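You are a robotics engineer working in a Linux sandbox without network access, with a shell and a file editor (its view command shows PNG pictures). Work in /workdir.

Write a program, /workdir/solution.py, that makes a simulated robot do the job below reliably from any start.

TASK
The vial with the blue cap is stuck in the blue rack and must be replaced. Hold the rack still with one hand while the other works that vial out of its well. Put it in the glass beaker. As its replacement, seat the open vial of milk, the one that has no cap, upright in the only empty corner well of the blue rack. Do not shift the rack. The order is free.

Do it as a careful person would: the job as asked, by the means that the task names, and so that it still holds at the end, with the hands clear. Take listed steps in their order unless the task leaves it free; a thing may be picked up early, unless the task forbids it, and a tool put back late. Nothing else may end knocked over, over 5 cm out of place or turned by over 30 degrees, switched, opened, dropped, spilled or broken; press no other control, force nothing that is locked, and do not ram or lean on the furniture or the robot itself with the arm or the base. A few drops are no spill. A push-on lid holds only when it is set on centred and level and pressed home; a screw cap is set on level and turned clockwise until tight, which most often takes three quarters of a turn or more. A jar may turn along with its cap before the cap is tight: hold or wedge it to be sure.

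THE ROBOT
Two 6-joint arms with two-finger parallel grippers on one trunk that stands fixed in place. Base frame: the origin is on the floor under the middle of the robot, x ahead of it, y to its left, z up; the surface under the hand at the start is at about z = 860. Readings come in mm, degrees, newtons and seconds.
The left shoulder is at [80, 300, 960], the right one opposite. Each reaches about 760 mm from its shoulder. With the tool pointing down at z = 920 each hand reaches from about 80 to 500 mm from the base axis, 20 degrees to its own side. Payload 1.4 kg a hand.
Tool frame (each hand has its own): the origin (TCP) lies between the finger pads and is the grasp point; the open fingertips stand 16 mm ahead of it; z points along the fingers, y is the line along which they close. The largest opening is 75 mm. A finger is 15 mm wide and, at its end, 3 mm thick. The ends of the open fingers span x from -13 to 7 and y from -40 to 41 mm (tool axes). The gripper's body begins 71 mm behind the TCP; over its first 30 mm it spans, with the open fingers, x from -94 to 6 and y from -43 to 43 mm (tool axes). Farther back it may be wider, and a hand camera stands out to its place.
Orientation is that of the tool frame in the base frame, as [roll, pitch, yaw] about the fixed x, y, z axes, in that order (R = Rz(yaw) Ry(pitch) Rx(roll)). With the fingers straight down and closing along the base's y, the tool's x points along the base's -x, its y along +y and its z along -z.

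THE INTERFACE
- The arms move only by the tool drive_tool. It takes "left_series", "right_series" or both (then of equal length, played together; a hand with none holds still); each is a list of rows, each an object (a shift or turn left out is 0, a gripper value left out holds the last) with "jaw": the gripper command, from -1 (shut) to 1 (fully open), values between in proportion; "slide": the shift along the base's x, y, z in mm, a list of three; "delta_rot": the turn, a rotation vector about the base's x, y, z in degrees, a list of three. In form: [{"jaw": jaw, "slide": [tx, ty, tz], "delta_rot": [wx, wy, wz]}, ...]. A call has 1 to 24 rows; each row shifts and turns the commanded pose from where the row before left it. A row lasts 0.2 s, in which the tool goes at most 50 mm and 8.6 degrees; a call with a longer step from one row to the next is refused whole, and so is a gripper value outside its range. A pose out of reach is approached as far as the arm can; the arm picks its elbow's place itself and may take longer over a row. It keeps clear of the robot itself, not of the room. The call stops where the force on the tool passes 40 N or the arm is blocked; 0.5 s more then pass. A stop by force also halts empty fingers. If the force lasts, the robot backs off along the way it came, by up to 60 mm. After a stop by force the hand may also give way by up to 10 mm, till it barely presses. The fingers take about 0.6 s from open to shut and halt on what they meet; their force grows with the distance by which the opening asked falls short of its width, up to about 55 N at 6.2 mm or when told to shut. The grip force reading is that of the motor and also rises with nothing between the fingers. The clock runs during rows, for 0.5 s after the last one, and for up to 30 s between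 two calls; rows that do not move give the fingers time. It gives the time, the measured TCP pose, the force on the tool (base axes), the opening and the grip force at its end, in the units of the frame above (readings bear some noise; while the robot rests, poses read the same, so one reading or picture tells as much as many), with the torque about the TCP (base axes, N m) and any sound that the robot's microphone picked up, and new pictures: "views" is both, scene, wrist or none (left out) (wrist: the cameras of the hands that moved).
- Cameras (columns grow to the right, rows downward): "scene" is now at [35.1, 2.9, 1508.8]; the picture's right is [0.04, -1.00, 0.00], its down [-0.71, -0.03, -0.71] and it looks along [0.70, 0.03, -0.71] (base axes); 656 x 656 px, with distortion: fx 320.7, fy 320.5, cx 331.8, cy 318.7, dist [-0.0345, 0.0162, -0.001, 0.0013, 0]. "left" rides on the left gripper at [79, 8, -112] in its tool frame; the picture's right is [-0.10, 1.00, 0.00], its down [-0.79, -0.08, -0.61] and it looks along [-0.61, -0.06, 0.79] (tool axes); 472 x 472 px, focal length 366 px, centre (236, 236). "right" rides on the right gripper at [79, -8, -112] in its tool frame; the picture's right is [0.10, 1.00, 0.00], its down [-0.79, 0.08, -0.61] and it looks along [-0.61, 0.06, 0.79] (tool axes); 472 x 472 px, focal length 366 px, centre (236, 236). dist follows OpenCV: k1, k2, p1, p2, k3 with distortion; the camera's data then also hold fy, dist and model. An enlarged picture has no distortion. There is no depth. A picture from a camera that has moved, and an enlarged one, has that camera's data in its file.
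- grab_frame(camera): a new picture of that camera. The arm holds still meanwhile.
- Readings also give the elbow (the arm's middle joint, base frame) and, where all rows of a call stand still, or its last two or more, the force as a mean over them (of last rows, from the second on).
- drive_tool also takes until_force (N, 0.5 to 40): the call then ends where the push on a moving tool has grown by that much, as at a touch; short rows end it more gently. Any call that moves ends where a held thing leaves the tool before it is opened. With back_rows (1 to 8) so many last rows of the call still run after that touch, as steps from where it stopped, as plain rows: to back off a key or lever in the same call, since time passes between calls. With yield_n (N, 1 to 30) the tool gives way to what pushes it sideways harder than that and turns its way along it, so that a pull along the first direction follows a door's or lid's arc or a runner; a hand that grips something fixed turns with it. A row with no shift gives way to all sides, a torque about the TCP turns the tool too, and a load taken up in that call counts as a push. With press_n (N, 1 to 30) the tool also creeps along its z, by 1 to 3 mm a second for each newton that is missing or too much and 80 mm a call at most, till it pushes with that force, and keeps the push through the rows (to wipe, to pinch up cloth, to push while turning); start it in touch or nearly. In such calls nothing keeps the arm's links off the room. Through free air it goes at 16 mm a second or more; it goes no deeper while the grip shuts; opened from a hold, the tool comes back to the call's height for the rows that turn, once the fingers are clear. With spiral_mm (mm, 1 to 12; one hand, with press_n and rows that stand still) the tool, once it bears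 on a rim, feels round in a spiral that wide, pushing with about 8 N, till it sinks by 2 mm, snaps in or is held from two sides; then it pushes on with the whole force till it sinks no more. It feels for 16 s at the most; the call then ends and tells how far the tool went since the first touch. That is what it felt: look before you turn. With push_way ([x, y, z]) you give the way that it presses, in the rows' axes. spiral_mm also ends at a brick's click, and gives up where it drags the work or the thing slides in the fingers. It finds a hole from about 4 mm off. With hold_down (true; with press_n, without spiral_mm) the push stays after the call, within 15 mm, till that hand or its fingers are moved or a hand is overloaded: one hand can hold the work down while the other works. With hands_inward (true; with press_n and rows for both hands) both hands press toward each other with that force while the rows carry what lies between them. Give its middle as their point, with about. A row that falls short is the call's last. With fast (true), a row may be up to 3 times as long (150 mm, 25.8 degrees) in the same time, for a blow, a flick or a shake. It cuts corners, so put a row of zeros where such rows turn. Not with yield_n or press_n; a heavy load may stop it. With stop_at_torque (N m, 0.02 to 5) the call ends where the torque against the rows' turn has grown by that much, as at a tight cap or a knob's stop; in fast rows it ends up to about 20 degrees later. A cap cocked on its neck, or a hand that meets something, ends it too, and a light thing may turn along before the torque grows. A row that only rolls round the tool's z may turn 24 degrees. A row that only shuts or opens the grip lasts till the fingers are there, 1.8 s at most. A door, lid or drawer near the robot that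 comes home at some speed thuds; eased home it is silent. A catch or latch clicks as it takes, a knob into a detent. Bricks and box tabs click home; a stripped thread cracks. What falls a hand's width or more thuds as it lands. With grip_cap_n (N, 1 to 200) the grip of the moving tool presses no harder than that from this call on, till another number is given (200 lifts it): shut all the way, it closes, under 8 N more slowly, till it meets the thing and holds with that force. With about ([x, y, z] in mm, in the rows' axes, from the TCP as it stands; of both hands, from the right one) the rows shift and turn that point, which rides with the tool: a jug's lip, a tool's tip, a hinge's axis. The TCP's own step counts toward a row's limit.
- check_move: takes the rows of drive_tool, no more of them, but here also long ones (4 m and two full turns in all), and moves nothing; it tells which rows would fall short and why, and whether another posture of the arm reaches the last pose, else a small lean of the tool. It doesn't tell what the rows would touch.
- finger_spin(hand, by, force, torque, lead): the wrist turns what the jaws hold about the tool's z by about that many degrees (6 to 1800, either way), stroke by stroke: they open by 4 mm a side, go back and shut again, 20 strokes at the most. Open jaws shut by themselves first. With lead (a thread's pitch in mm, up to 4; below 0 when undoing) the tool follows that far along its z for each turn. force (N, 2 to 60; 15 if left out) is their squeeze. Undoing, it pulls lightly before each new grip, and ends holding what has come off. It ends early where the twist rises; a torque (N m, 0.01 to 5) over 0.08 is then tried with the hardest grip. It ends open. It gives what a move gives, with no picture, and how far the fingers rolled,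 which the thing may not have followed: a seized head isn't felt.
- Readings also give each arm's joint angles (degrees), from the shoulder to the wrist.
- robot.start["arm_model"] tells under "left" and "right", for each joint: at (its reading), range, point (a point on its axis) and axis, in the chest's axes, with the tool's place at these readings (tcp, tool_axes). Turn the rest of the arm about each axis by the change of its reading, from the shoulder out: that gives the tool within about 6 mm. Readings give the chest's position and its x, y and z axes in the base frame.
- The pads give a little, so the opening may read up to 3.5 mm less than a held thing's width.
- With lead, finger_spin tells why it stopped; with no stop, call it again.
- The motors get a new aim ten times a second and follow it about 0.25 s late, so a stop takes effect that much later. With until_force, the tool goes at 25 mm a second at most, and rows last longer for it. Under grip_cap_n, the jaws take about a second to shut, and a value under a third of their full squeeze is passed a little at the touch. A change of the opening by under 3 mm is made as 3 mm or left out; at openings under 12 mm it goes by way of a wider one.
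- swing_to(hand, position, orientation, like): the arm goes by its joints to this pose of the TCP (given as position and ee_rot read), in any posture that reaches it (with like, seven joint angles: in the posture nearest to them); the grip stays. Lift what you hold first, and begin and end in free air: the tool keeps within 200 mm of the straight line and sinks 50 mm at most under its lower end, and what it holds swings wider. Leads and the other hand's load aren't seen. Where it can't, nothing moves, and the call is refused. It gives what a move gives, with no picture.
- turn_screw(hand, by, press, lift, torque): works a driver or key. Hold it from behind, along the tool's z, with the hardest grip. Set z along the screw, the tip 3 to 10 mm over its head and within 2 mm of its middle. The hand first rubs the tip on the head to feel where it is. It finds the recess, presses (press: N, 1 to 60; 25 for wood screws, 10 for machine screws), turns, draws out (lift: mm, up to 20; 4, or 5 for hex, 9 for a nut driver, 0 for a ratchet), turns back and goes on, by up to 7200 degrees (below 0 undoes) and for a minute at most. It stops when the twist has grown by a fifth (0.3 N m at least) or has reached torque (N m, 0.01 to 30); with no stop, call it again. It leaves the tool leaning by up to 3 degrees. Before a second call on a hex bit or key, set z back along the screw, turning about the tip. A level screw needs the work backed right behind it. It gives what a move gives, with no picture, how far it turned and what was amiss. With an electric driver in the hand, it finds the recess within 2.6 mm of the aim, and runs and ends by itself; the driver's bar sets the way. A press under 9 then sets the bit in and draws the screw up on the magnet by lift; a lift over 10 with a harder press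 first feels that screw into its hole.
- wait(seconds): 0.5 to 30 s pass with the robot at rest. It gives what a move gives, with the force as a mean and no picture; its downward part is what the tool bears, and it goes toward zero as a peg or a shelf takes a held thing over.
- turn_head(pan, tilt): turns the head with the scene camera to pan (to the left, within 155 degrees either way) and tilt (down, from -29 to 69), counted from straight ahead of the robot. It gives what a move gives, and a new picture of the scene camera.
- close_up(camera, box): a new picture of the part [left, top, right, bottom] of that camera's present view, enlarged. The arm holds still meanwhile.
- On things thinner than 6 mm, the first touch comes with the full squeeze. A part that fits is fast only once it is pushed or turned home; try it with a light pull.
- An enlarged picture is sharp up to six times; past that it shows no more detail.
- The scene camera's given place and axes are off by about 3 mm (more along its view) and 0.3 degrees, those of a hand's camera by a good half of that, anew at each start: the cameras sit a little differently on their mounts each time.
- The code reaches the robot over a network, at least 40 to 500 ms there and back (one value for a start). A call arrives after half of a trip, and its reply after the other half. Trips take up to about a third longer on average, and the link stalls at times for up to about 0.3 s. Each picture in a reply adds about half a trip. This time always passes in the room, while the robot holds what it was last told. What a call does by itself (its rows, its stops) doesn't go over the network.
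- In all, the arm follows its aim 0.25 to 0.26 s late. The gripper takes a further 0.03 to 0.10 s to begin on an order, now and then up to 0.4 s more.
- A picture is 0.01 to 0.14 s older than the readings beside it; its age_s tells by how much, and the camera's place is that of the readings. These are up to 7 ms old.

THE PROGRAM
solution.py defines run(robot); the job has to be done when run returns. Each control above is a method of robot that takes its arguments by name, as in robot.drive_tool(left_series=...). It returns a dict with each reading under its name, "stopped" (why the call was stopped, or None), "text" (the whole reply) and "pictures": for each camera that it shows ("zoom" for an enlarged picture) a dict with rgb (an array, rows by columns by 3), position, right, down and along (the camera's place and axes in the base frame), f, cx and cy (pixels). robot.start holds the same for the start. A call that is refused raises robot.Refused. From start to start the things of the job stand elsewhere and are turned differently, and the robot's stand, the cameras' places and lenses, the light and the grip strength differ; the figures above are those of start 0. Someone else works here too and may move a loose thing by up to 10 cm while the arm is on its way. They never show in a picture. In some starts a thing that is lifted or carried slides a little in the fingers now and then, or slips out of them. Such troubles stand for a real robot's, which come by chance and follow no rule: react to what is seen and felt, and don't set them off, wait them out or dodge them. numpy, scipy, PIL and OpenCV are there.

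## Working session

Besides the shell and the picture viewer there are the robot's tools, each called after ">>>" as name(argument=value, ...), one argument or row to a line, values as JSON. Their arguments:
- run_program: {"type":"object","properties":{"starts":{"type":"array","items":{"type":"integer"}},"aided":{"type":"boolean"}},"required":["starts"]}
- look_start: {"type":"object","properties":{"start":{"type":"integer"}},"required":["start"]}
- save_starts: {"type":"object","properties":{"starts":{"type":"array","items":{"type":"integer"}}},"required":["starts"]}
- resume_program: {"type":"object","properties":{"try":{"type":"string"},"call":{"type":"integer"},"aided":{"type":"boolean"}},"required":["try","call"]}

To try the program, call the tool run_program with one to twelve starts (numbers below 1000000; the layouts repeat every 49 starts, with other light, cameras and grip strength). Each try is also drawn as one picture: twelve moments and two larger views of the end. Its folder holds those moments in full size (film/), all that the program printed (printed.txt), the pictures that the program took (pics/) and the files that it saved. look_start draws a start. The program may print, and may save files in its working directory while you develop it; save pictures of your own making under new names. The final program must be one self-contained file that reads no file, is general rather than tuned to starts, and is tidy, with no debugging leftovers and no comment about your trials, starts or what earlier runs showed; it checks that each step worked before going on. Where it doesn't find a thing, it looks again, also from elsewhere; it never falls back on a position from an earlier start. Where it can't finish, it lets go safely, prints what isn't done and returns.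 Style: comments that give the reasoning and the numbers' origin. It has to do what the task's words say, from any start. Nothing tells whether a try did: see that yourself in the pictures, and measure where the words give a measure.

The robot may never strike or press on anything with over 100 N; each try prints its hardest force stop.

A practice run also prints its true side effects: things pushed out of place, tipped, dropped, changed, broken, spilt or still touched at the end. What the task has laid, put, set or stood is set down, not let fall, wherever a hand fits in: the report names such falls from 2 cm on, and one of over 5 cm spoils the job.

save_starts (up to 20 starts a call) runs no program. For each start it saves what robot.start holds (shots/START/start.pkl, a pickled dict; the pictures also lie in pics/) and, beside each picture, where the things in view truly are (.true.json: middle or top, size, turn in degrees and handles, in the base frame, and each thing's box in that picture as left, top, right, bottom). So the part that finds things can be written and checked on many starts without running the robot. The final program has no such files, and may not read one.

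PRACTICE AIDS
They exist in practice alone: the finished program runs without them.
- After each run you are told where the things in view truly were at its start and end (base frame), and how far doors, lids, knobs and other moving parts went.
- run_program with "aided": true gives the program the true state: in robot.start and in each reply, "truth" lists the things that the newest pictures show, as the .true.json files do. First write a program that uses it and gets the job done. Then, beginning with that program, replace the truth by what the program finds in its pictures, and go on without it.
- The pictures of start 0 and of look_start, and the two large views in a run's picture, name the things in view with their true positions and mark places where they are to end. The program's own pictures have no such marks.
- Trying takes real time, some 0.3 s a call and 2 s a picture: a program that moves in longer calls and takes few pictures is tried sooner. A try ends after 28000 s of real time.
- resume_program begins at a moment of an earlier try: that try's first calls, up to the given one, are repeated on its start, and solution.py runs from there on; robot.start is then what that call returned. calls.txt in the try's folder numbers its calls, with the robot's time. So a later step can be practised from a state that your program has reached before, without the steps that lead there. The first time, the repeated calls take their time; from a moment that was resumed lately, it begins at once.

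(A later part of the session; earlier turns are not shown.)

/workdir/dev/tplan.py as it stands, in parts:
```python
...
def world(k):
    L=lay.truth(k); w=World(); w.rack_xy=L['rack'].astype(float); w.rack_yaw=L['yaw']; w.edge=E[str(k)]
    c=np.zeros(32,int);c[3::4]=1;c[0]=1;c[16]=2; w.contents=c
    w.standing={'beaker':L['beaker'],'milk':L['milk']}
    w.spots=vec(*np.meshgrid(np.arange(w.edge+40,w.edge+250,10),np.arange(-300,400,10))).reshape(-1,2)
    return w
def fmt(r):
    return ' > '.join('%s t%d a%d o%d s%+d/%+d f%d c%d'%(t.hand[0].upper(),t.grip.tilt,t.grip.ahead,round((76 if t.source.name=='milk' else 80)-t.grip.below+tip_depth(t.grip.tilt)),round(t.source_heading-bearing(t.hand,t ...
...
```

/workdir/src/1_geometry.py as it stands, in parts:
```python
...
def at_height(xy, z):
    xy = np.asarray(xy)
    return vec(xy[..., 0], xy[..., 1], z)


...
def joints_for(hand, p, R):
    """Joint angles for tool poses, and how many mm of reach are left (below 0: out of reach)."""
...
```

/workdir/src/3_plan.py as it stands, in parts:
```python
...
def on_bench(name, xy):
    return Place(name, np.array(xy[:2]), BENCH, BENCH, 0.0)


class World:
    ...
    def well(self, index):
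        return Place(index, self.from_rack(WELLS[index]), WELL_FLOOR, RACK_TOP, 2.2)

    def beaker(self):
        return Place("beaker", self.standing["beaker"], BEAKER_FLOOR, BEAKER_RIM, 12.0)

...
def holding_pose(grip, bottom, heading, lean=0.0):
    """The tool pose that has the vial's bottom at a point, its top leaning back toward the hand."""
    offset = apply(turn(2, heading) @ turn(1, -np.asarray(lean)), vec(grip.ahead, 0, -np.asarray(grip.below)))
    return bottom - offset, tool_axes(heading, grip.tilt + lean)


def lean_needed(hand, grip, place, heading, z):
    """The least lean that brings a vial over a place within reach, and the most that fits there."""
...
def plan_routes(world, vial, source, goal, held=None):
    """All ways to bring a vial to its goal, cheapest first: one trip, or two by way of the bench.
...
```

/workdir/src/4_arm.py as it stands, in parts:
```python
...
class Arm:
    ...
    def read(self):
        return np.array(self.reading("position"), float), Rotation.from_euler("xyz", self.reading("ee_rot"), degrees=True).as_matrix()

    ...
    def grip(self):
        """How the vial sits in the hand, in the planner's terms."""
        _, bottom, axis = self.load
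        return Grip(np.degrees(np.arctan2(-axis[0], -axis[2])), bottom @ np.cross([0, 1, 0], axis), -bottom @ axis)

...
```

```bash
cd /workdir; cat src/3_plan.py
```

```text
# ---------------------------------------------------------------------------------------------
# Planning: which hand, at what angle, by way of which place on the bench.
# ---------------------------------------------------------------------------------------------
CARRY_HEIGHT = CAP_TOP + 16         # of a carried vial's bottom: over the caps and the beaker
REACH_SLACK = 4.0                   # kept in hand, since a stretched arm sags and reads wrong
OPEN_GAP = 64.0                     # 11 mm a side round a cap, and narrow beside the other hand
FALLS = (4, 9, 14, 16, 18, 22, 28, 35, 42)      # heights over the floor at which the fingers may let go
RELEASE_GAP = {"blue": 45.0, "milk": 41.0}      # barely open in the beaker, or the fingers would wedge in its rim
SWERVES = np.array([-45, -30, -20, -10, 0, 10, 20, 30, 45.0])   # heading, off the arm's own plane
TILTS = np.r_[12:40:4, 40:56:2, 56:85:3.0]

# A place where a vial can stand: its bottom's height there, the height of the rim round it, and
# how much sideways play there is for leaning the vial inside that rim.
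Place = namedtuple("Place", "name xy floor mouth play")
# How a vial sits in the hand: fingers tilted against its axis, the axis that far ahead of the TCP,
# its bottom that far below it.
Grip = namedtuple("Grip", "tilt ahead below")
# One hand's trip with a vial; `fall` is how far above the floor the fingers will have to let go.
Trip = namedtuple("Trip", "hand grip source source_heading goal goal_heading fall cost")


def on_bench(name, xy):
    return Place(name, np.array(xy[:2]), BENCH, BENCH, 0.0)


class World:
    """What is known of the bench, and how far a hand would stay from it all."""

    def __init__(self):
        self.rack_xy, self.rack_yaw, self.contents = None, None, None
        self.edge, self.spots = None, None      # the bench's front edge; bare places on it
        self.standing = {}                      # where the beaker and vials on the bench stand

    def from_rack(self, uv):
        return self.rack_xy + np.asarray(uv) @ turn(2, self.rack_yaw)[:2, :2].T

    def to_rack(self, xy):
        return (np.asarray(xy)[..., :2] - self.rack_xy) @ turn(2, self.rack_yaw)[:2, :2]

    def off_rack(self, xy):
        d = np.abs(self.to_rack(xy)) - RACK_HALF
        return length(np.maximum(d, 0)) + np.minimum(d.max(-1), 0)

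    def well(self, index):
        return Place(index, self.from_rack(WELLS[index]), WELL_FLOOR, RACK_TOP, 2.2)

    def beaker(self):
        return Place("beaker", self.standing["beaker"], BEAKER_FLOOR, BEAKER_RIM, 12.0)

    def clearance(self, centres, radii, skip=()):
        """Least gap between balls and the things, less 2 mm for the fingers and 4 for the rest."""
        posts = [(k, self.from_rack(WELLS[k]), CAP_R, CAP_TOP) for k in np.nonzero(self.contents)[0]]
        posts += [("peg", xy, 3.0, PEG_TOP) for xy in self.from_rack(PEGS)]
        posts += [(name, xy, BEAKER_R, BEAKER_RIM) if name == "beaker" else (name, xy, CAP_R, BENCH + CAPPED_H)
                  for name, xy in self.standing.items()]
        reserve = np.broadcast_to(radii + np.clip(radii / 2, 2, 4), centres.shape[:-1])
        gaps = centres[..., 2] - CAP_TOP - reserve
        low = gaps < 30
        xy, z = centres[low][:, :2], centres[low][:, 2]

        def outside(sideways, above):
            return np.hypot(np.maximum(sideways, 0), np.maximum(above, 0)) + np.minimum(np.maximum(sideways, above), 0)

        nearest = np.minimum(z - BENCH, outside(self.off_rack(xy), z - RACK_TOP))
        for name, centre, radius, top in posts:
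            sideways = np.hypot(xy[:, 0] - centre[0], xy[:, 1] - centre[1]) - radius
            if name == "beaker":                # a wall 2 mm thick: fingertips may dip inside
                nearest = np.minimum(nearest, outside(np.abs(sideways + 0.5) - 1, z - top))
            elif name not in skip:
                nearest = np.minimum(nearest, outside(sideways, z - top))
        gaps[low] = nearest - reserve[low]
        return np.minimum(gaps.min(-1), 30)

    def strain(self, hand, p, R, gap, skip=()):
        """A cost for tool poses: infinite if out of reach or touching, high if nearly so."""
        joints, slack = joints_for(hand, p, R)
        cost = np.full(slack.shape, np.inf)
        ok = slack >= REACH_SLACK - 0.01
        clear = self.clearance(*arm_balls(hand, joints[ok], gap), skip)
        cost[ok] = np.where(clear < 0, np.inf, 25 * np.exp(-np.abs(clear) / 5) + 25 * np.exp(-slack[ok] / 12))
        return cost


def holding_pose(grip, bottom, heading, lean=0.0):
    """The tool pose that has the vial's bottom at a point, its top leaning back toward the hand."""
    offset = apply(turn(2, heading) @ turn(1, -np.asarray(lean)), vec(grip.ahead, 0, -np.asarray(grip.below)))
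    return bottom - offset, tool_axes(heading, grip.tilt + lean)


def lean_needed(hand, grip, place, heading, z):
    """The least lean that brings a vial over a place within reach, and the most that fits there."""
    depth = place.mouth - np.asarray(z, float)
    at_mouth = 12.0 if place.play else 0.0
    allowed = np.where(depth > 0, np.minimum(np.degrees(np.arctan(place.play / np.clip(depth, 1, VIAL_H))), at_mouth),
                       np.minimum(at_mouth - 0.5 * depth, 28))
    bottom = at_height(place.xy, z)
    lean = np.zeros(np.broadcast(grip.tilt, heading, z).shape)
    for _ in range(4):      # each degree of lean wins about 3.5 mm of reach
        slack = joints_for(hand, *holding_pose(grip, bottom, heading, lean))[1]
        lean = np.clip(lean + (REACH_SLACK + 8 - slack) / 3.5, 0, allowed)
    return lean


def backed_off(p, R, distance, slope=0.6):
    """A pose drawn back from a vial: along the fingers, but by no more than a share of the way back."""
    way = -R[..., 2] * [1, 1, 0]
    way = way * np.minimum(1, slope / np.maximum(length(way), 1e-6))[..., None]
    return p + np.asarray(distance)[..., None] * at_height(way, np.sqrt(1 - length(way) ** 2)), R


def visit_costs(world, hand, grips, place, falls, gap):
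    """For each grip: the best cost, heading and fall for taking or leaving a vial at a place."""
    grip = Grip(*(np.asarray(g)[:, None, None] for g in grips))
    headings = bearing(hand, place.xy) + SWERVES
    heading, skip = headings[:, None], (place.name,)
    falls = np.array(falls, float)
    z = np.concatenate([place.floor + falls, [place.mouth - 12, place.mouth + 6] if place.play else [], [CARRY_HEIGHT]])
    lean = lean_needed(hand, grip, place, heading, z)
    p, R = holding_pose(grip, at_height(place.xy, z), heading, lean)
    n = len(falls)
    low = world.strain(hand, p[:, :, :n], R[:, :, :n], gap, skip)
    way_out = world.strain(hand, *backed_off(p[:, :, :n], R[:, :, :n], 25.0), gap, skip)
    high = world.strain(hand, p[:, :, n:], R[:, :, n:], 2 * CAP_R, skip) + lean[:, :, n:] * np.where(z[n:] < place.mouth + 7, 1.0, 0.1)
    # A fall under 20 mm counts as setting down; beyond that it is only a last resort.
    drop = 0.4 * falls + 4 * (falls > 17) + 25 * (falls > 19)
    cost = low + way_out / 4 + lean[:, :, :n] + high.max(-1, keepdims=True) + drop + 0.12 * np.abs(SWERVES)[:, None]
    cost = cost.reshape(len(cost), -1)
    best = cost.argmin(1)
    return cost.min(1), headings[best // n], falls[best % n]


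def grip_choices(vial):
    """Grips worth trying, each with a cost for being less sure than a deep, centred one."""
    overlaps, height = ((12, 15), CAPPED_H) if vial == "blue" else ((15, 19, 23, 27), VIAL_H)
    tilt, extra, overlap = (g.ravel() for g in np.meshgrid(TILTS, (0, 4.0), overlaps))
    grips = Grip(tilt, 8 * np.sin(np.radians(tilt)) + extra, height - overlap + tip_depth(tilt))
    # Past 48 degrees the hand's camera no longer sees the vial's bottom and what is under it.
    return grips, extra + 0.6 * (max(overlaps) - overlap) + 3 * np.maximum(15 - overlap, 0) + 0.1 * np.abs(tilt - 30) + 0.7 * np.maximum(tilt - 48, 0)


def plan_routes(world, vial, source, goal, held=None):
    """All ways to bring a vial to its goal, cheapest first: one trip, or two by way of the bench.

    For a vial that is in a hand already, held is that hand and its grip, and there is no source.
    """
    def first(hand):
        if held:
            return Grip(*(np.array([g]) for g in held[1])), np.zeros(1), [None]
        cost, heading, _ = visit_costs(world, hand, grips, source, [0], OPEN_GAP)
        return grips, grip_cost + cost, heading

    def last(hand, some_grips):
        return visit_costs(world, hand, some_grips, goal, FALLS, RELEASE_GAP[vial])

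    def best_trip(hand, some_grips, start, take, end, leave):
        cost = take[0] + leave[0]
        k = cost.argmin()
        return Trip(hand, Grip(*(g[k] for g in some_grips)), start, take[1][k], end, leave[1][k], leave[2][k], cost[k])

    def shortlist(some_grips, cost, *more):
        """The best grip of each tilt, so that few need to be tried at the many bare places."""
        picks = [min(np.nonzero(some_grips.tilt == t)[0], key=cost.__getitem__) for t in np.unique(some_grips.tilt)]
        picks = np.array([k for k in picks if cost[k] < cost.min() + 25], int)
        return Grip(*(g[picks] for g in some_grips)), [np.asarray(c)[picks] for c in (cost, *more)]

    grips, grip_cost = grip_choices(vial)
    takes = {hand: first(hand) for hand in ([held[0]] if held else SIDE)}
    routes = [[best_trip(hand, some, source, take, goal, last(hand, some))] for hand, (some, *take) in takes.items()]
    if min(map(route_cost, routes)) > 70:       # a second trip never costs less than this
        givers = {hand: shortlist(*take) for hand, take in takes.items() if np.isfinite(take[1].min())}
        leaves = {hand: last(hand, grips) for hand in SIDE}
        takers = {hand: shortlist(grips, grip_cost + leave[0], *leave[1:]) for hand, leave in leaves.items() if np.isfinite(leave[0].min())}
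        for xy in free_spots(world, vial) if givers and takers else ():
            spot = on_bench(vial, xy)
            there = [best_trip(hand, some, source, take, spot, visit_costs(world, hand, some, spot, [0], WIDTH[vial] + 12))
                     for hand, (some, take) in givers.items()]
            onward = [best_trip(hand, some, spot, visit_costs(world, hand, some, spot, [0], OPEN_GAP), goal, leave)
                      for hand, (some, leave) in takers.items()]
            routes += [[trip, min(onward, key=lambda t: t.cost)] for trip in there]
    return sorted((r for r in routes if np.isfinite(route_cost(r))), key=route_cost)


def route_cost(route):
    return sum(trip.cost + 15 for trip in route)


def plan_put_down(world, vial, hand, grip):
    """The place on the bench, and the heading, at which a hand can best stand the vial it holds."""
    grips = Grip(*(np.array([g]) for g in grip))
    options = [(visit_costs(world, hand, grips, on_bench(vial, xy), [0], WIDTH[vial] + 12), xy) for xy in free_spots(world, vial)]
    (_, heading, _), xy = min(options, key=lambda option: option[0][0][0])
    return on_bench(vial, xy), heading[0]


def free_spots(world, vial):
    """Bare places with room round them, those best in reach of both hands first."""
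    spots = world.spots[world.off_rack(world.spots) > 45]
    for name, xy in world.standing.items():
        if name != vial:
            spots = spots[length(spots - xy) > (85 if name == "beaker" else 70)]
    stretch = np.maximum(*(length(spots - shoulder(hand)[:2]) for hand in SIDE))
    chosen = []
    for xy in spots[np.argsort(stretch)]:
        if all(length(xy - c) > 28 for c in chosen):
            chosen.append(xy)
    return chosen[:20]


def pressing_pose(xy, heading, tilt, above=0.0):
    """The tool pose that has the shut fingers' lowest corner over a point of the rack's top."""
    R = tool_axes(heading, tilt)
    return at_height(xy, RACK_TOP + above) - apply(R, [7, 0, 16.0]), R


def plan_hold(world, trip):
    """Where the other hand presses on the rack during a trip's pull: (cost, point, heading, tilt)."""
    hand = OTHER[trip.hand]
    # The flats between four wells, 24 mm across. Where the rack overhangs the bench's edge, a push
    # outside the feet that stand on the bench would tip it. Its middle is always safe: it stands.
    flats = world.from_rack([[i * PITCH, j * PITCH] for i in range(-3, 4) for j in (-1, 0, 1)])
    feet = world.from_rack(FEET)
    support = cv2.convexHull(np.vstack([feet[feet[:, 0] > world.edge + 4], world.rack_xy + circle(4, 3.0)]).astype(np.float32))
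    flats = flats[[cv2.pointPolygonTest(support, tuple(xy), True) > 0 for xy in flats]]
    k, swerve, tilt = (g.ravel() for g in np.meshgrid(np.arange(len(flats)), SWERVES, TILTS))
    xy = flats[k]
    heading = bearing(hand, xy) + swerve
    p, R = pressing_pose(xy, heading, tilt, 7.0)
    cost = world.strain(hand, p, R, 0.0) + world.strain(hand, p + 45 * UP, R, 0.0) / 2
    cost += 0.15 * tilt + 0.6 * np.maximum(tilt - 48, 0) + 0.2 * np.abs(swerve) + 0.06 * length(xy - trip.source.xy)
    picks = np.argsort(cost)[:min(400, np.isfinite(cost).sum())]
    if not len(picks):
        return np.inf, None, None, None

    z = np.array([WELL_FLOOR, WELL_FLOOR + 30, RACK_TOP, CARRY_HEIGHT])
    lean = lean_needed(trip.hand, trip.grip, trip.source, trip.source_heading, z)
    pull = holding_pose(trip.grip, at_height(trip.source.xy, z), trip.source_heading, lean)
    theirs, their_radii = arm_balls(trip.hand, joints_for(trip.hand, *pull)[0], OPEN_GAP)
    ours, our_radii = arm_balls(hand, joints_for(hand, p[picks], R[picks])[0], 0.0)
    apart = np.min([(length(ours[:, :, None] - balls) - our_radii[:, None] - their_radii).min((1, 2)) for balls in theirs], 0)
    cost = cost[picks] + np.where(apart < 15, np.inf, 90 * np.exp(-np.abs(apart) / 14))
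    best = picks[cost.argmin()]
    return cost.min(), xy[best], heading[best], tilt[best]
```

```bash
cd /workdir; cat dev/tplan.py; cat dev/lib.py; cat dev/lay.py | head -40; cat src/2_vision.py | sed -n 1,140p
```

```text
import sys,json,time
for f in('1_geometry','3_plan'): exec(open(f'/workdir/src/{f}.py').read())
sys.path.insert(0,'/workdir/dev'); import lay
E=json.load(open('/workdir/dev/edges.json'))
def world(k):
    L=lay.truth(k); w=World(); w.rack_xy=L['rack'].astype(float); w.rack_yaw=L['yaw']; w.edge=E[str(k)]
    c=np.zeros(32,int);c[3::4]=1;c[0]=1;c[16]=2; w.contents=c
    w.standing={'beaker':L['beaker'],'milk':L['milk']}
    w.spots=vec(*np.meshgrid(np.arange(w.edge+40,w.edge+250,10),np.arange(-300,400,10))).reshape(-1,2)
    return w
def fmt(r):
    return ' > '.join('%s t%d a%d o%d s%+d/%+d f%d c%d'%(t.hand[0].upper(),t.grip.tilt,t.grip.ahead,round((76 if t.source.name=='milk' else 80)-t.grip.below+tip_depth(t.grip.tilt)),round(t.source_heading-bearing(t.hand,t.source.xy)),round(t.goal_heading-bearing(t.hand,t.goal.xy)),t.fall,t.cost) for t in r)
if __name__=='__main__':
  for k in ([int(a) for a in sys.argv[1:]] or lay.IDS):
    w=world(k); t0=time.time()
    rs=plan_routes(w,'blue',w.well(16),w.beaker()); t1=time.time()
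    s='%2d y%4d '%(k,w.rack_yaw)
    if rs:
        h=plan_hold(w,rs[0][0]); s+=fmt(rs[0])+(' H%s t%d c%d'%(w.to_rack(h[1]).round().astype(int),h[3],h[0]) if np.isfinite(h[0]) else ' NOHOLD')
    else: s+='NO BLUE'
    t2=time.time(); w.contents[16]=0
    rs=plan_routes(w,'milk',on_bench('milk',w.standing['milk']),w.well(28))
    print(s.ljust(88),'|',fmt(rs[0]) if rs else 'NO MILK','%.0fs'%(time.time()-t0),flush=True)
import sys,json,time,glob,pickle
for f in sorted(glob.glob('/workdir/src/*.py')): exec(compile(open(f).read(),f,'exec'))
sys.path.insert(0,'/workdir/dev'); import lay
np.set_printoptions(precision=2,suppress=True,linewidth=200)
def pic(f):
    p=json.load(open(f.replace('.png','.json'))); p['rgb']=cv2.imread(f)[...,::-1].copy(); return p
def undist(p):
    K=np.array([[p['f'],0,p['cx']-.5],[0,p['fy'],p['cy']-.5],[0,0,1]]); K2=K.copy(); K2[0,0]=K2[1,1]=p['f']*1.5; K2[1,2]+=10
    m=cv2.initUndistortRectifyMap(K,np.array(p['dist'],float),None,K2,(656,656),cv2.CV_32FC1)
    q=dict(p); q['rgb']=cv2.remap(p['rgb'],m[0],m[1],cv2.INTER_CUBIC); q['f']=K2[0,0]; q['cy']+=10; return q
import pickle, json, numpy as np
IDS=[k for k in range(49) if k!=32]
def truth(i):
    t=json.load(open(f'/workdir/shots/{i}/pics/000_scene.true.json'))['things']
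    g=lambda n:[x for x in t if x['name']==n]
    r=g('sample rack')[0]; b=g('lab beaker')[0]; v=[x for x in g('spare vial') if x['centre'][2]<910][0]
    return dict(rack=np.array(r['centre'][:2]),yaw=r['yaw'],beaker=np.array(b['centre'][:2]),milk=np.array(v['centre'][:2]),all=t)
def rk(L,u,v):
    a=np.radians(L['yaw']); return L['rack']+np.array([[np.cos(a),-np.sin(a)],[np.sin(a),np.cos(a)]])@[u,v]
if __name__=='__main__':
    S={'L':np.array([60,300]),'R':np.array([60,-300])}
    for i in IDS:
        L=truth(i)
        d=lambda p:'%4d,%4d L%4d R%4d'%(p[0],p[1],np.linalg.norm(p-S['L']),np.linalg.norm(p-S['R']))
        dr=[x for x in L['all'] if x['name']=='right bench drawer']
        print('%2d yaw%5d'%(i,L['yaw']),'blue',d(rk(L,23,-69)),'| corner',d(rk(L,161,-69)),'| beaker',d(L['beaker']),'| milk',d(L['milk']), dr[0]['handles'] if dr else '',dr[0]['axis'] if dr else '')
    P=[]
    for i in IDS:
        L=truth(i);a=np.radians(L['yaw']);R=np.array([[np.cos(a),np.sin(a)],[-np.sin(a),np.cos(a)]])
        for x in L['all']:
            if x['name']=='vial cap': P.append(R@(np.array(x['centre'][:2])-L['rack']))
    P=np.array(P); k=np.round((P+[161,69])/46).astype(int)
    for key in sorted(set(map(tuple,k))):
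        m=(k==key).all(1); print(key,m.sum(),P[m].mean(0).round(1),P[m].std(0).round(1))
# ---------------------------------------------------------------------------------------------
# Seeing. Each thing is found by projecting its known shape into a picture and scoring the match.
# ---------------------------------------------------------------------------------------------
MILK_R, MILK_LOW, MILK_HIGH = 16.3, 2.5, 39.5   # the milk inside its vial
SHOWN_PART = {"milk": (MILK_R, MILK_LOW, MILK_HIGH), "blue": (CAP_R, CAPPED_H - CAP_H, CAPPED_H)}
GRAZE = 84.0            # how far round a vial a hand's camera sees, from the side that faces it


def near_arc(radius, height, level=0):
    return (radius, height, -65, level), (radius, height, 65, level)


def far_arc(radius, height, level=0):
    return (radius, height, 110, level), (radius, height, 250, level)


def sides(radius, low, high):
    return [((radius, low, angle, 0), (radius, high, angle, 0)) for angle in (GRAZE, -GRAZE)]


# The curves along which a vial shows edges, each from a first to a last point as on_vial takes them.
EDGES = {"milk": [near_arc(15.5, 0.0), near_arc(MILK_R, MILK_LOW), near_arc(MILK_R, MILK_HIGH, 1), far_arc(MILK_R, MILK_HIGH, 1),
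                  *sides(MILK_R, 6, 37), *sides(17.35, 6, 62)],
         "blue": [near_arc(15.5, 0.0), near_arc(20.7, 66.0), near_arc(20.3, 80.0), far_arc(20.3, 80.0),
                  *sides(20.8, 67, 78), *sides(17.35, 6, 62)]}
CLEAR = 0.18            # fit_vial's clarity is 0.25 to 0.55 on a vial, and about 0.1 on anything else
DEBUG = {}


class View:
    """A picture without distortion, and where its camera is."""

    def __init__(self, picture):
        self.rgb = cv2.GaussianBlur(picture["rgb"].astype(np.float32), (0, 0), 0.8)
        self.position = np.array(picture["position"], float)
        self.axes = Rotation.from_matrix(np.array([picture[k] for k in ("right", "down", "along")]).T).as_matrix()
        self.f, self.centre = picture["f"], np.array([picture["cx"], picture["cy"]]) - 0.5
        # Ratios and logarithms, so that neither the light's strength nor its tint matters much.
        self.blueness = (self.rgb[..., 2] - self.rgb[..., :2].max(-1)) / (self.rgb[..., 2] + 12)
        self.blue = self.blueness > 0.3
        self.light = np.log(self.rgb.mean(-1) + 10)
        self.log_planes = np.log(np.moveaxis(self.rgb, -1, 0) + 10).copy()
        self.blue_light = self.log_planes[2]

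    def placed(self, position, axes):
        view = copy.copy(self)
        view.position, view.axes = position, axes
        return view

    def moved(self, step, pivot):
        """The same picture, its camera shifted by step[:3] and turned by step[3:] about a pivot."""
        R = from_rotvec(step[3:])
        return self.placed(pivot + R @ (self.position - pivot) + step[:3], R @ self.axes)

    def pixels(self, points):
        q = (points - self.position) @ self.axes
        return self.centre + self.f * q[..., :2] / np.maximum(q[..., 2:], 1.0)

    def rays(self, pixels):
        return at_height((pixels - self.centre) / self.f, 1.0) @ self.axes.T

    def inside(self, pixels, margin=3):
        return ((pixels > margin) & (pixels < np.array(self.rgb.shape[1::-1]) - 1 - margin)).all(-1)

    def at(self, image, points):
        return sample(image, self.pixels(points))


def sample(image, pixels):
    """An image's values at fractional pixels; 0 outside it."""
    flat = np.asarray(pixels, np.float32).reshape(-1, 2)
    padded = np.vstack([flat, np.zeros((-len(flat) % 1024 or 1024, 2), np.float32)]).reshape(-1, 1024, 2)
    values = cv2.remap(np.asarray(image, np.float32), padded, None, cv2.INTER_LINEAR)
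    return values.ravel()[:len(flat)].reshape(np.shape(pixels)[:-1])


def grid(*axes):
    return vec(*np.meshgrid(*axes, indexing="ij"))


def search(score, start, span, rounds=4, steps=7):
    """The best-scoring parameters near a start, on ever finer grids, and their score."""
    best, span = np.array(start, float), np.array(span, float)
    offsets = grid(*(np.linspace(-1, 1, steps if s else 1) for s in span)).reshape(-1, len(span))
    for _ in range(rounds):
        tried = best + offsets * span
        scores = score(tried)
        best, span = tried[scores.argmax()], span * 2.4 / (steps - 1)
    return best, scores.max()


def find_rack(view):
    """The rack's middle and turn in a picture of the head camera, or None."""
    count, labels, stats, _ = cv2.connectedComponentsWithStats(view.blue.astype(np.uint8))
    if count < 2:
        return None
    blob = cv2.findNonZero((labels == 1 + stats[1:, cv2.CC_STAT_AREA].argmax()).astype(np.uint8))
    outline = cv2.fillConvexPoly(np.zeros(labels.shape, np.uint8), cv2.convexHull(blob), 1)
    # A box stands where both its top and its foot fall inside its outline.
    xy = grid(np.arange(200, 1100, 4.0), np.arange(-700, 800, 4.0)).reshape(-1, 2)
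    xy = xy[(view.at(outline, at_height(xy, RACK_TOP)) > 0.5) & (view.at(outline, at_height(xy, BENCH + 8)) > 0.5)]
    if len(xy) * 16 < 2 * RACK_HALF.prod():
        return None
    middle, size, angle = cv2.minAreaRect(xy.astype(np.float32))
    ring = circle(12)

    def dark_wells(poses):
        wells = poses[:, None, :2] + WELLS @ np.swapaxes(turn(2, poses[:, 2])[:, :2, :2], 1, 2)
        inner, outer = (view.pixels(at_height(wells[:, :, None] + r * ring, RACK_TOP)) for r in (15.5, 22.5))
        step = np.clip(sample(view.blue_light, outer) - sample(view.blue_light, inner), -0.1, 0.3) / 0.3
        return (step * sample(view.blue, outer) * sample(view.blue, inner)).mean((1, 2))

    pose, score = search(dark_wells, [*middle, angle + 90 * (size[0] < size[1])], [20, 20, 8], rounds=5, steps=9)
    return (pose[:2], pose[2]) if score > 0.25 else None


def read_wells(view, world):
    """What each well holds. The far half of its mouth shows dark, unless its own cap hides it."""
    middles = world.from_rack(WELLS)
    away = (middles - view.position[:2]) / length(middles - view.position[:2])[:, None]
    points = at_height((middles + 11 * away)[:, None] + np.vstack([circle(8, 2.5), circle(12, 5.0)]), RACK_TOP)
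    contents = np.where(view.at(view.blue, points).mean(1) < 0.4, WHITE, EMPTY)
    level = np.median(view.at(view.blue_light, points), 1)
    face = np.percentile(view.at(view.blue_light, at_height(world.from_rack(WELLS + [0, PITCH / 2]), RACK_TOP)), 40)
    dark = np.median(level[contents == EMPTY]) if (contents == EMPTY).any() else face
    glow = np.where(contents == EMPTY, (level - dark) / max(face - dark, 0.1), 0)
    if glow.max() > 0.65:       # a cap is as bright as the rack's face (1), an empty well stays under 0.3
        contents[glow.argmax()] = BLUE
    return contents


def milk_seated(view, world, well):
    """Whether milk lies deep in a well: its top shows white in the mouth, and not over the far rim."""
    middle = world.from_rack(WELLS[well])
    away = (middle - view.position[:2]) / length(middle - view.position[:2])
    top, rim = (at_height(middle + d * away + circle(8, 2.0), z) for d, z in ((10, WELL_FLOOR + MILK_HIGH), (WELL_R + 3, RACK_TOP)))
    red = view.log_planes[0]
    return np.median(view.at(red, top)) - np.median(view.at(red, rim)) > 0.4 and view.at(view.blue, top).mean() < 0.3
```

```bash
cd /workdir; cat > dev/tslack.py <<'E'
exec(open('/workdir/dev/tplan.py').read().split("if __name__")[0])
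def slacks(t,place,heading,zs):
    o=[]
    for z in zs:
        l=lean_needed(t.hand,t.grip,place,heading,z); o.append('%d(l%d)'%(joints_for(t.hand,*holding_pose(t.grip,at_height(place.xy,z),heading,l))[1],l))
    return ' '.join(o)
for k in ([int(a) for a in sys.argv[1:]] or lay.IDS):
    w=world(k); rs=plan_routes(w,'blue',w.well(16),w.beaker()); t=rs[0][0]
    s='%2d %-22s %-28s'%(k,fmt([t])[:22],slacks(t,t.source,t.source_heading,[885,915,941,981])); t=rs[0][-1]
    s+=' bk t%d %-16s'%(t.grip.tilt,slacks(t,t.goal,t.goal_heading,[863+t.fall,960]))
    w.contents[16]=0; rs=plan_routes(w,'milk',on_bench('milk',w.standing['milk']),w.well(28))
    if rs: t=rs[0][-1]; s+=' | %-26s %s'%(fmt([t]),slacks(t,t.goal,t.goal_heading,[885+t.fall,929,947]))
    print(s,flush=True)
E
timeout 550 python dev/tslack.py
```

```text
 0 L t52 a6 o15 s+0/+0 f1 28(l0) 15(l0) 11(l1) 9(l4)   bk t52 82(l0) 43(l0)   
 1 L t44 a5 o15 s+0/+0 f0 87(l0) 72(l0) 57(l0) 33(l0)  bk t50 71(l0) 31(l0)    | L t65 a7 o19 s+0/-20 f16 c46 192(l0) 178(l0) 168(l0)
 2 L t52 a6 o15 s+0/+0 f0 38(l0) 25(l0) 13(l0) 10(l3)  bk t42 93(l0) 47(l0)   
 3 R t52 a6 o15 s+0/+0 f1 31(l0) 19(l0) 11(l0) 9(l4)   bk t52 95(l0) 54(l0)    | R t74 a11 o15 s+0/+0 f9 c79 11(l2) 11(l4) 11(l6)
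 4 L t36 a4 o15 s+0/+0 f0 167(l0) 147(l0) 128(l0) 98(l0) bk t48 48(l0) 11(l0)    | R t48 a5 o23 s+0/+0 f16 c16 69(l0) 55(l0) 46(l0)
 5 L t52 a6 o15 s+0/+0 f0 35(l0) 22(l0) 11(l0) 9(l3)   bk t44 108(l0) 62(l0)   | L t52 a6 o23 s+0/+0 f16 c18 155(l0) 139(l0) 128(l0)
 6 L t68 a7 o15 s-20/+0 f 66(l0) 56(l0) 46(l0) 28(l0)  bk t46 94(l0) 50(l0)    | L t56 a6 o23 s+0/+0 f16 c21 156(l0) 142(l0) 131(l0)
 7 R t62 a7 o12 s+10/+0 f 61(l0) 49(l0) 38(l0) 19(l0)  bk t62 81(l0) 47(l0)    | R t48 a5 o23 s+0/+0 f16 c14 97(l0) 83(l0) 73(l0)
 8 L t44 a5 o15 s+0/+0 f0 110(l0) 93(l0) 78(l0) 53(l0) bk t48 83(l0) 41(l0)    | L t54 a6 o27 s+0/+10 f16 c34 27(l0) 16(l0) 11(l0)
 9 L t48 a5 o15 s+0/+0 f1 214(l0) 193(l0) 174(l0) 143(l0) bk t48 84(l0) 43(l0)    | R t48 a5 o23 s+0/+0 f16 c13 102(l0) 88(l0) 78(l0)
10 L t48 a5 o15 s+0/+0 f0 164(l0) 147(l0) 130(l0) 102(l0) bk t32 94(l0) 45(l0)    | L t54 a6 o23 s+10/+0 f16 c22 287(l0) 264(l0) 248(l0)
11 R t48 a5 o15 s+10/+0 f 48(l0) 35(l0) 22(l0) 10(l1)  bk t48 154(l0) 105(l0)  | R t42 a5 o23 s+0/+0 f16 c14 110(l0) 94(l0) 84(l0)
12 L t52 a6 o15 s-30/+0 f 108(l0) 93(l0) 79(l0) 55(l0) bk t46 94(l0) 50(l0)    | L t44 a5 o15 s-10/+0 f9 c33 131(l0) 110(l0) 99(l0)
13 L t50 a6 o15 s+10/+0 f 40(l0) 27(l0) 14(l0) 10(l3)  bk t42 97(l0) 51(l0)    | L t59 a10 o15 s+0/+10 f42 c129 7(l8) 11(l9) 11(l11)
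14 L t48 a5 o15 s+0/+0 f0 107(l0) 92(l0) 77(l0) 53(l0) bk t46 92(l0) 48(l0)    | L t65 a11 o27 s+0/+30 f14 c51 28(l0) 18(l0) 11(l0)
15 L t46 a5 o15 s+0/+0 f0 15(l0) 10(l1) 9(l3) 7(l6)    bk t56 32(l0) 11(l2)    | L t68 a7 o19 s+0/-30 f14 c50 64(l0) 54(l0) 47(l0)
16 L t46 a5 o15 s+0/+0 f0 21(l0) 11(l0) 10(l2) 7(l6)   bk t52 72(l0) 33(l0)    | L t65 a7 o23 s+0/-30 f14 c37 59(l0) 48(l0) 41(l0)
17 L t59 a6 o15 s+0/+10 f 205(l0) 188(l0) 172(l0) 145(l0) bk t59 33(l0) 11(l1)    | L t36 a4 o23 s-10/+0 f16 c15 201(l0) 180(l0) 166(l0)
18 L t44 a5 o15 s+0/+0 f0 96(l0) 80(l0) 65(l0) 41(l0)  bk t48 95(l0) 52(l0)    | L t44 a5 o27 s+0/+0 f16 c15 150(l0) 134(l0) 122(l0)
19 L t44 a5 o15 s+0/+0 f0 54(l0) 40(l0) 26(l0) 11(l1)  bk t48 93(l0) 50(l0)    | L t48 a5 o23 s+0/-10 f16 c28 86(l0) 72(l0) 62(l0)
20 L t48 a5 o15 s+0/+0 f0 162(l0) 145(l0) 128(l0) 101(l0) bk t48 79(l0) 38(l0)    | R t48 a5 o23 s+0/+0 f16 c13 99(l0) 85(l0) 75(l0)
21 R t48 a5 o15 s+0/+0 f1 46(l0) 32(l0) 19(l0) 10(l2)  bk t48 103(l0) 60(l0)   | R t40 a5 o23 s+0/+0 f16 c12 112(l0) 96(l0) 85(l0)
22 L t46 a5 o15 s+0/+0 f0 76(l0) 61(l0) 47(l0) 24(l0)  bk t50 70(l0) 30(l0)    | L t44 a5 o23 s+0/+0 f16 c14 80(l0) 66(l0) 56(l0)
23 L t48 a5 o15 s+0/+0 f0 98(l0) 83(l0) 69(l0) 45(l0)  bk t59 34(l0) 11(l1)    | L t62 a7 o23 s+0/+0 f16 c36 264(l0) 246(l0) 233(l0)
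24 L t44 a5 o15 s+0/+0 f0 34(l0) 20(l0) 11(l0) 9(l4)   bk t52 75(l0) 36(l0)    | L t54 a6 o27 s+0/-20 f16 c23 68(l0) 56(l0) 47(l0)
25 L t48 a9 o15 s+10/+10  11(l0) 10(l2) 9(l4) 7(l7)    bk t52 69(l0) 30(l0)    | L t65 a7 o19 s+10/-20 f16 c35 84(l0) 73(l0) 65(l0)
26 L t44 a5 o15 s+0/+0 f0 56(l0) 42(l0) 28(l0) 11(l1)  bk t32 96(l0) 47(l0)    | L t46 a5 o23 s+0/+0 f16 c25 43(l0) 30(l0) 21(l0)
27 L t44 a5 o15 s+0/+0 f1 121(l0) 104(l0) 89(l0) 63(l0) bk t44 41(l0) 10(l1)    | L t54 a6 o27 s+0/+45 f16 c39 77(l0) 63(l0) 54(l0)
28 L t48 a5 o15 s+0/+0 f0 131(l0) 115(l0) 99(l0) 74(l0) bk t48 89(l0) 47(l0)    | R t48 a5 o27 s+0/-10 f16 c17 71(l0) 58(l0) 48(l0)
29 L t44 a5 o15 s+0/+0 f0 87(l0) 72(l0) 57(l0) 33(l0)  bk t32 96(l0) 47(l0)    | L t65 a7 o19 s+10/-30 f16 c48 154(l0) 140(l0) 131(l0)
30 L t36 a4 o15 s+0/+0 f0 155(l0) 135(l0) 117(l0) 88(l0) bk t48 78(l0) 36(l0)    | R t54 a6 o23 s+0/+0 f16 c20 66(l0) 53(l0) 45(l0)
31 L t48 a5 o15 s+0/+0 f0 104(l0) 88(l0) 74(l0) 50(l0) bk t32 90(l0) 42(l0)    | L t48 a5 o23 s+0/+0 f16 c13 214(l0) 194(l0) 181(l0)
33 L t48 a5 o15 s+0/+0 f0 88(l0) 73(l0) 59(l0) 36(l0)  bk t50 78(l0) 38(l0)    | L t62 a7 o23 s+0/+0 f16 c27 261(l0) 243(l0) 230(l0)
34 R t50 a6 o15 s-20/+0 f 75(l0) 61(l0) 48(l0) 25(l0)  bk t50 159(l0) 110(l0)  | R t40 a5 o23 s+0/+0 f16 c12 106(l0) 90(l0) 79(l0)
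35 R t48 a5 o15 s-10/+0 f 41(l0) 27(l0) 15(l0) 10(l3)  bk t48 172(l0) 120(l0)  | R t48 a5 o23 s+0/+0 f16 c14 87(l0) 73(l0) 63(l0)
36 L t46 a5 o15 s+0/+0 f0 13(l0) 10(l1) 9(l3) 7(l7)    bk t48 45(l0) 11(l0)    | L t59 a6 o23 s+0/-20 f16 c29 63(l0) 52(l0) 44(l0)
37 R t48 a5 o15 s+10/+0 f 37(l0) 24(l0) 11(l0) 9(l3)   bk t48 166(l0) 116(l0)  | R t48 a5 o23 s+0/+0 f16 c14 130(l0) 114(l0) 104(l0)
38 R t65 a7 o12 s+10/+0 f 79(l0) 68(l0) 57(l0) 38(l0)  bk t65 59(l0) 29(l0)    | R t48 a5 o23 s+0/+0 f16 c13 103(l0) 88(l0) 78(l0)
39 L t46 a5 o15 s+0/+0 f0 114(l0) 98(l0) 83(l0) 58(l0) bk t52 40(l0) 11(l1)    | R t62 a7 o23 s+0/+0 f16 c27 62(l0) 51(l0) 43(l0)
40 R t65 a7 o12 s+0/+0 f1 91(l0) 80(l0) 69(l0) 49(l0)  bk t65 59(l0) 28(l0)    | L t56 a10 o15 s+0/+0 f16 c67 10(l3) 10(l5) 10(l6)
41 L t48 a5 o15 s+0/+0 f0 84(l0) 69(l0) 56(l0) 32(l0)  bk t50 39(l0) 10(l1)    | L t50 a6 o23 s+0/+0 f16 c18 196(l0) 178(l0) 165(l0)
42 L t44 a5 o15 s+0/+0 f0 128(l0) 111(l0) 95(l0) 69(l0) bk t48 93(l0) 50(l0)    | R t48 a5 o27 s+0/+10 f16 c18 65(l0) 52(l0) 43(l0)
43 L t46 a5 o15 s+0/+20 f 32(l0) 18(l0) 11(l0) 8(l4)   bk t52 30(l0) 10(l2)    | L t59 a6 o23 s+0/-20 f16 c40 92(l0) 80(l0) 72(l0)
44 L t48 a5 o15 s+0/+0 f0 115(l0) 99(l0) 84(l0) 59(l0) bk t40 94(l0) 48(l0)    | L t65 a7 o23 s+0/+0 f16 c31 290(l0) 271(l0) 257(l0)
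45 L t48 a5 o15 s+0/+0 f0 114(l0) 98(l0) 83(l0) 58(l0) bk t48 86(l0) 44(l0)    | R t56 a6 o23 s+0/+0 f16 c25 66(l0) 54(l0) 46(l0)
46 L t46 a5 o15 s+0/+0 f0 66(l0) 52(l0) 38(l0) 15(l0)  bk t46 96(l0) 52(l0)    | L t46 a5 o23 s+0/+0 f16 c18 68(l0) 54(l0) 45(l0)
47 L t46 a5 o15 s+0/+0 f0 124(l0) 108(l0) 92(l0) 67(l0) bk t42 91(l0) 46(l0)    | R t54 a6 o19 s+0/+0 f16 c25 65(l0) 52(l0) 44(l0)
48 L t44 a5 o15 s+0/+0 f0 100(l0) 84(l0) 69(l0) 44(l0) bk t32 107(l0) 57(l0)   | L t44 a5 o23 s+0/+0 f16 c15 107(l0) 91(l0) 81(l0)
```

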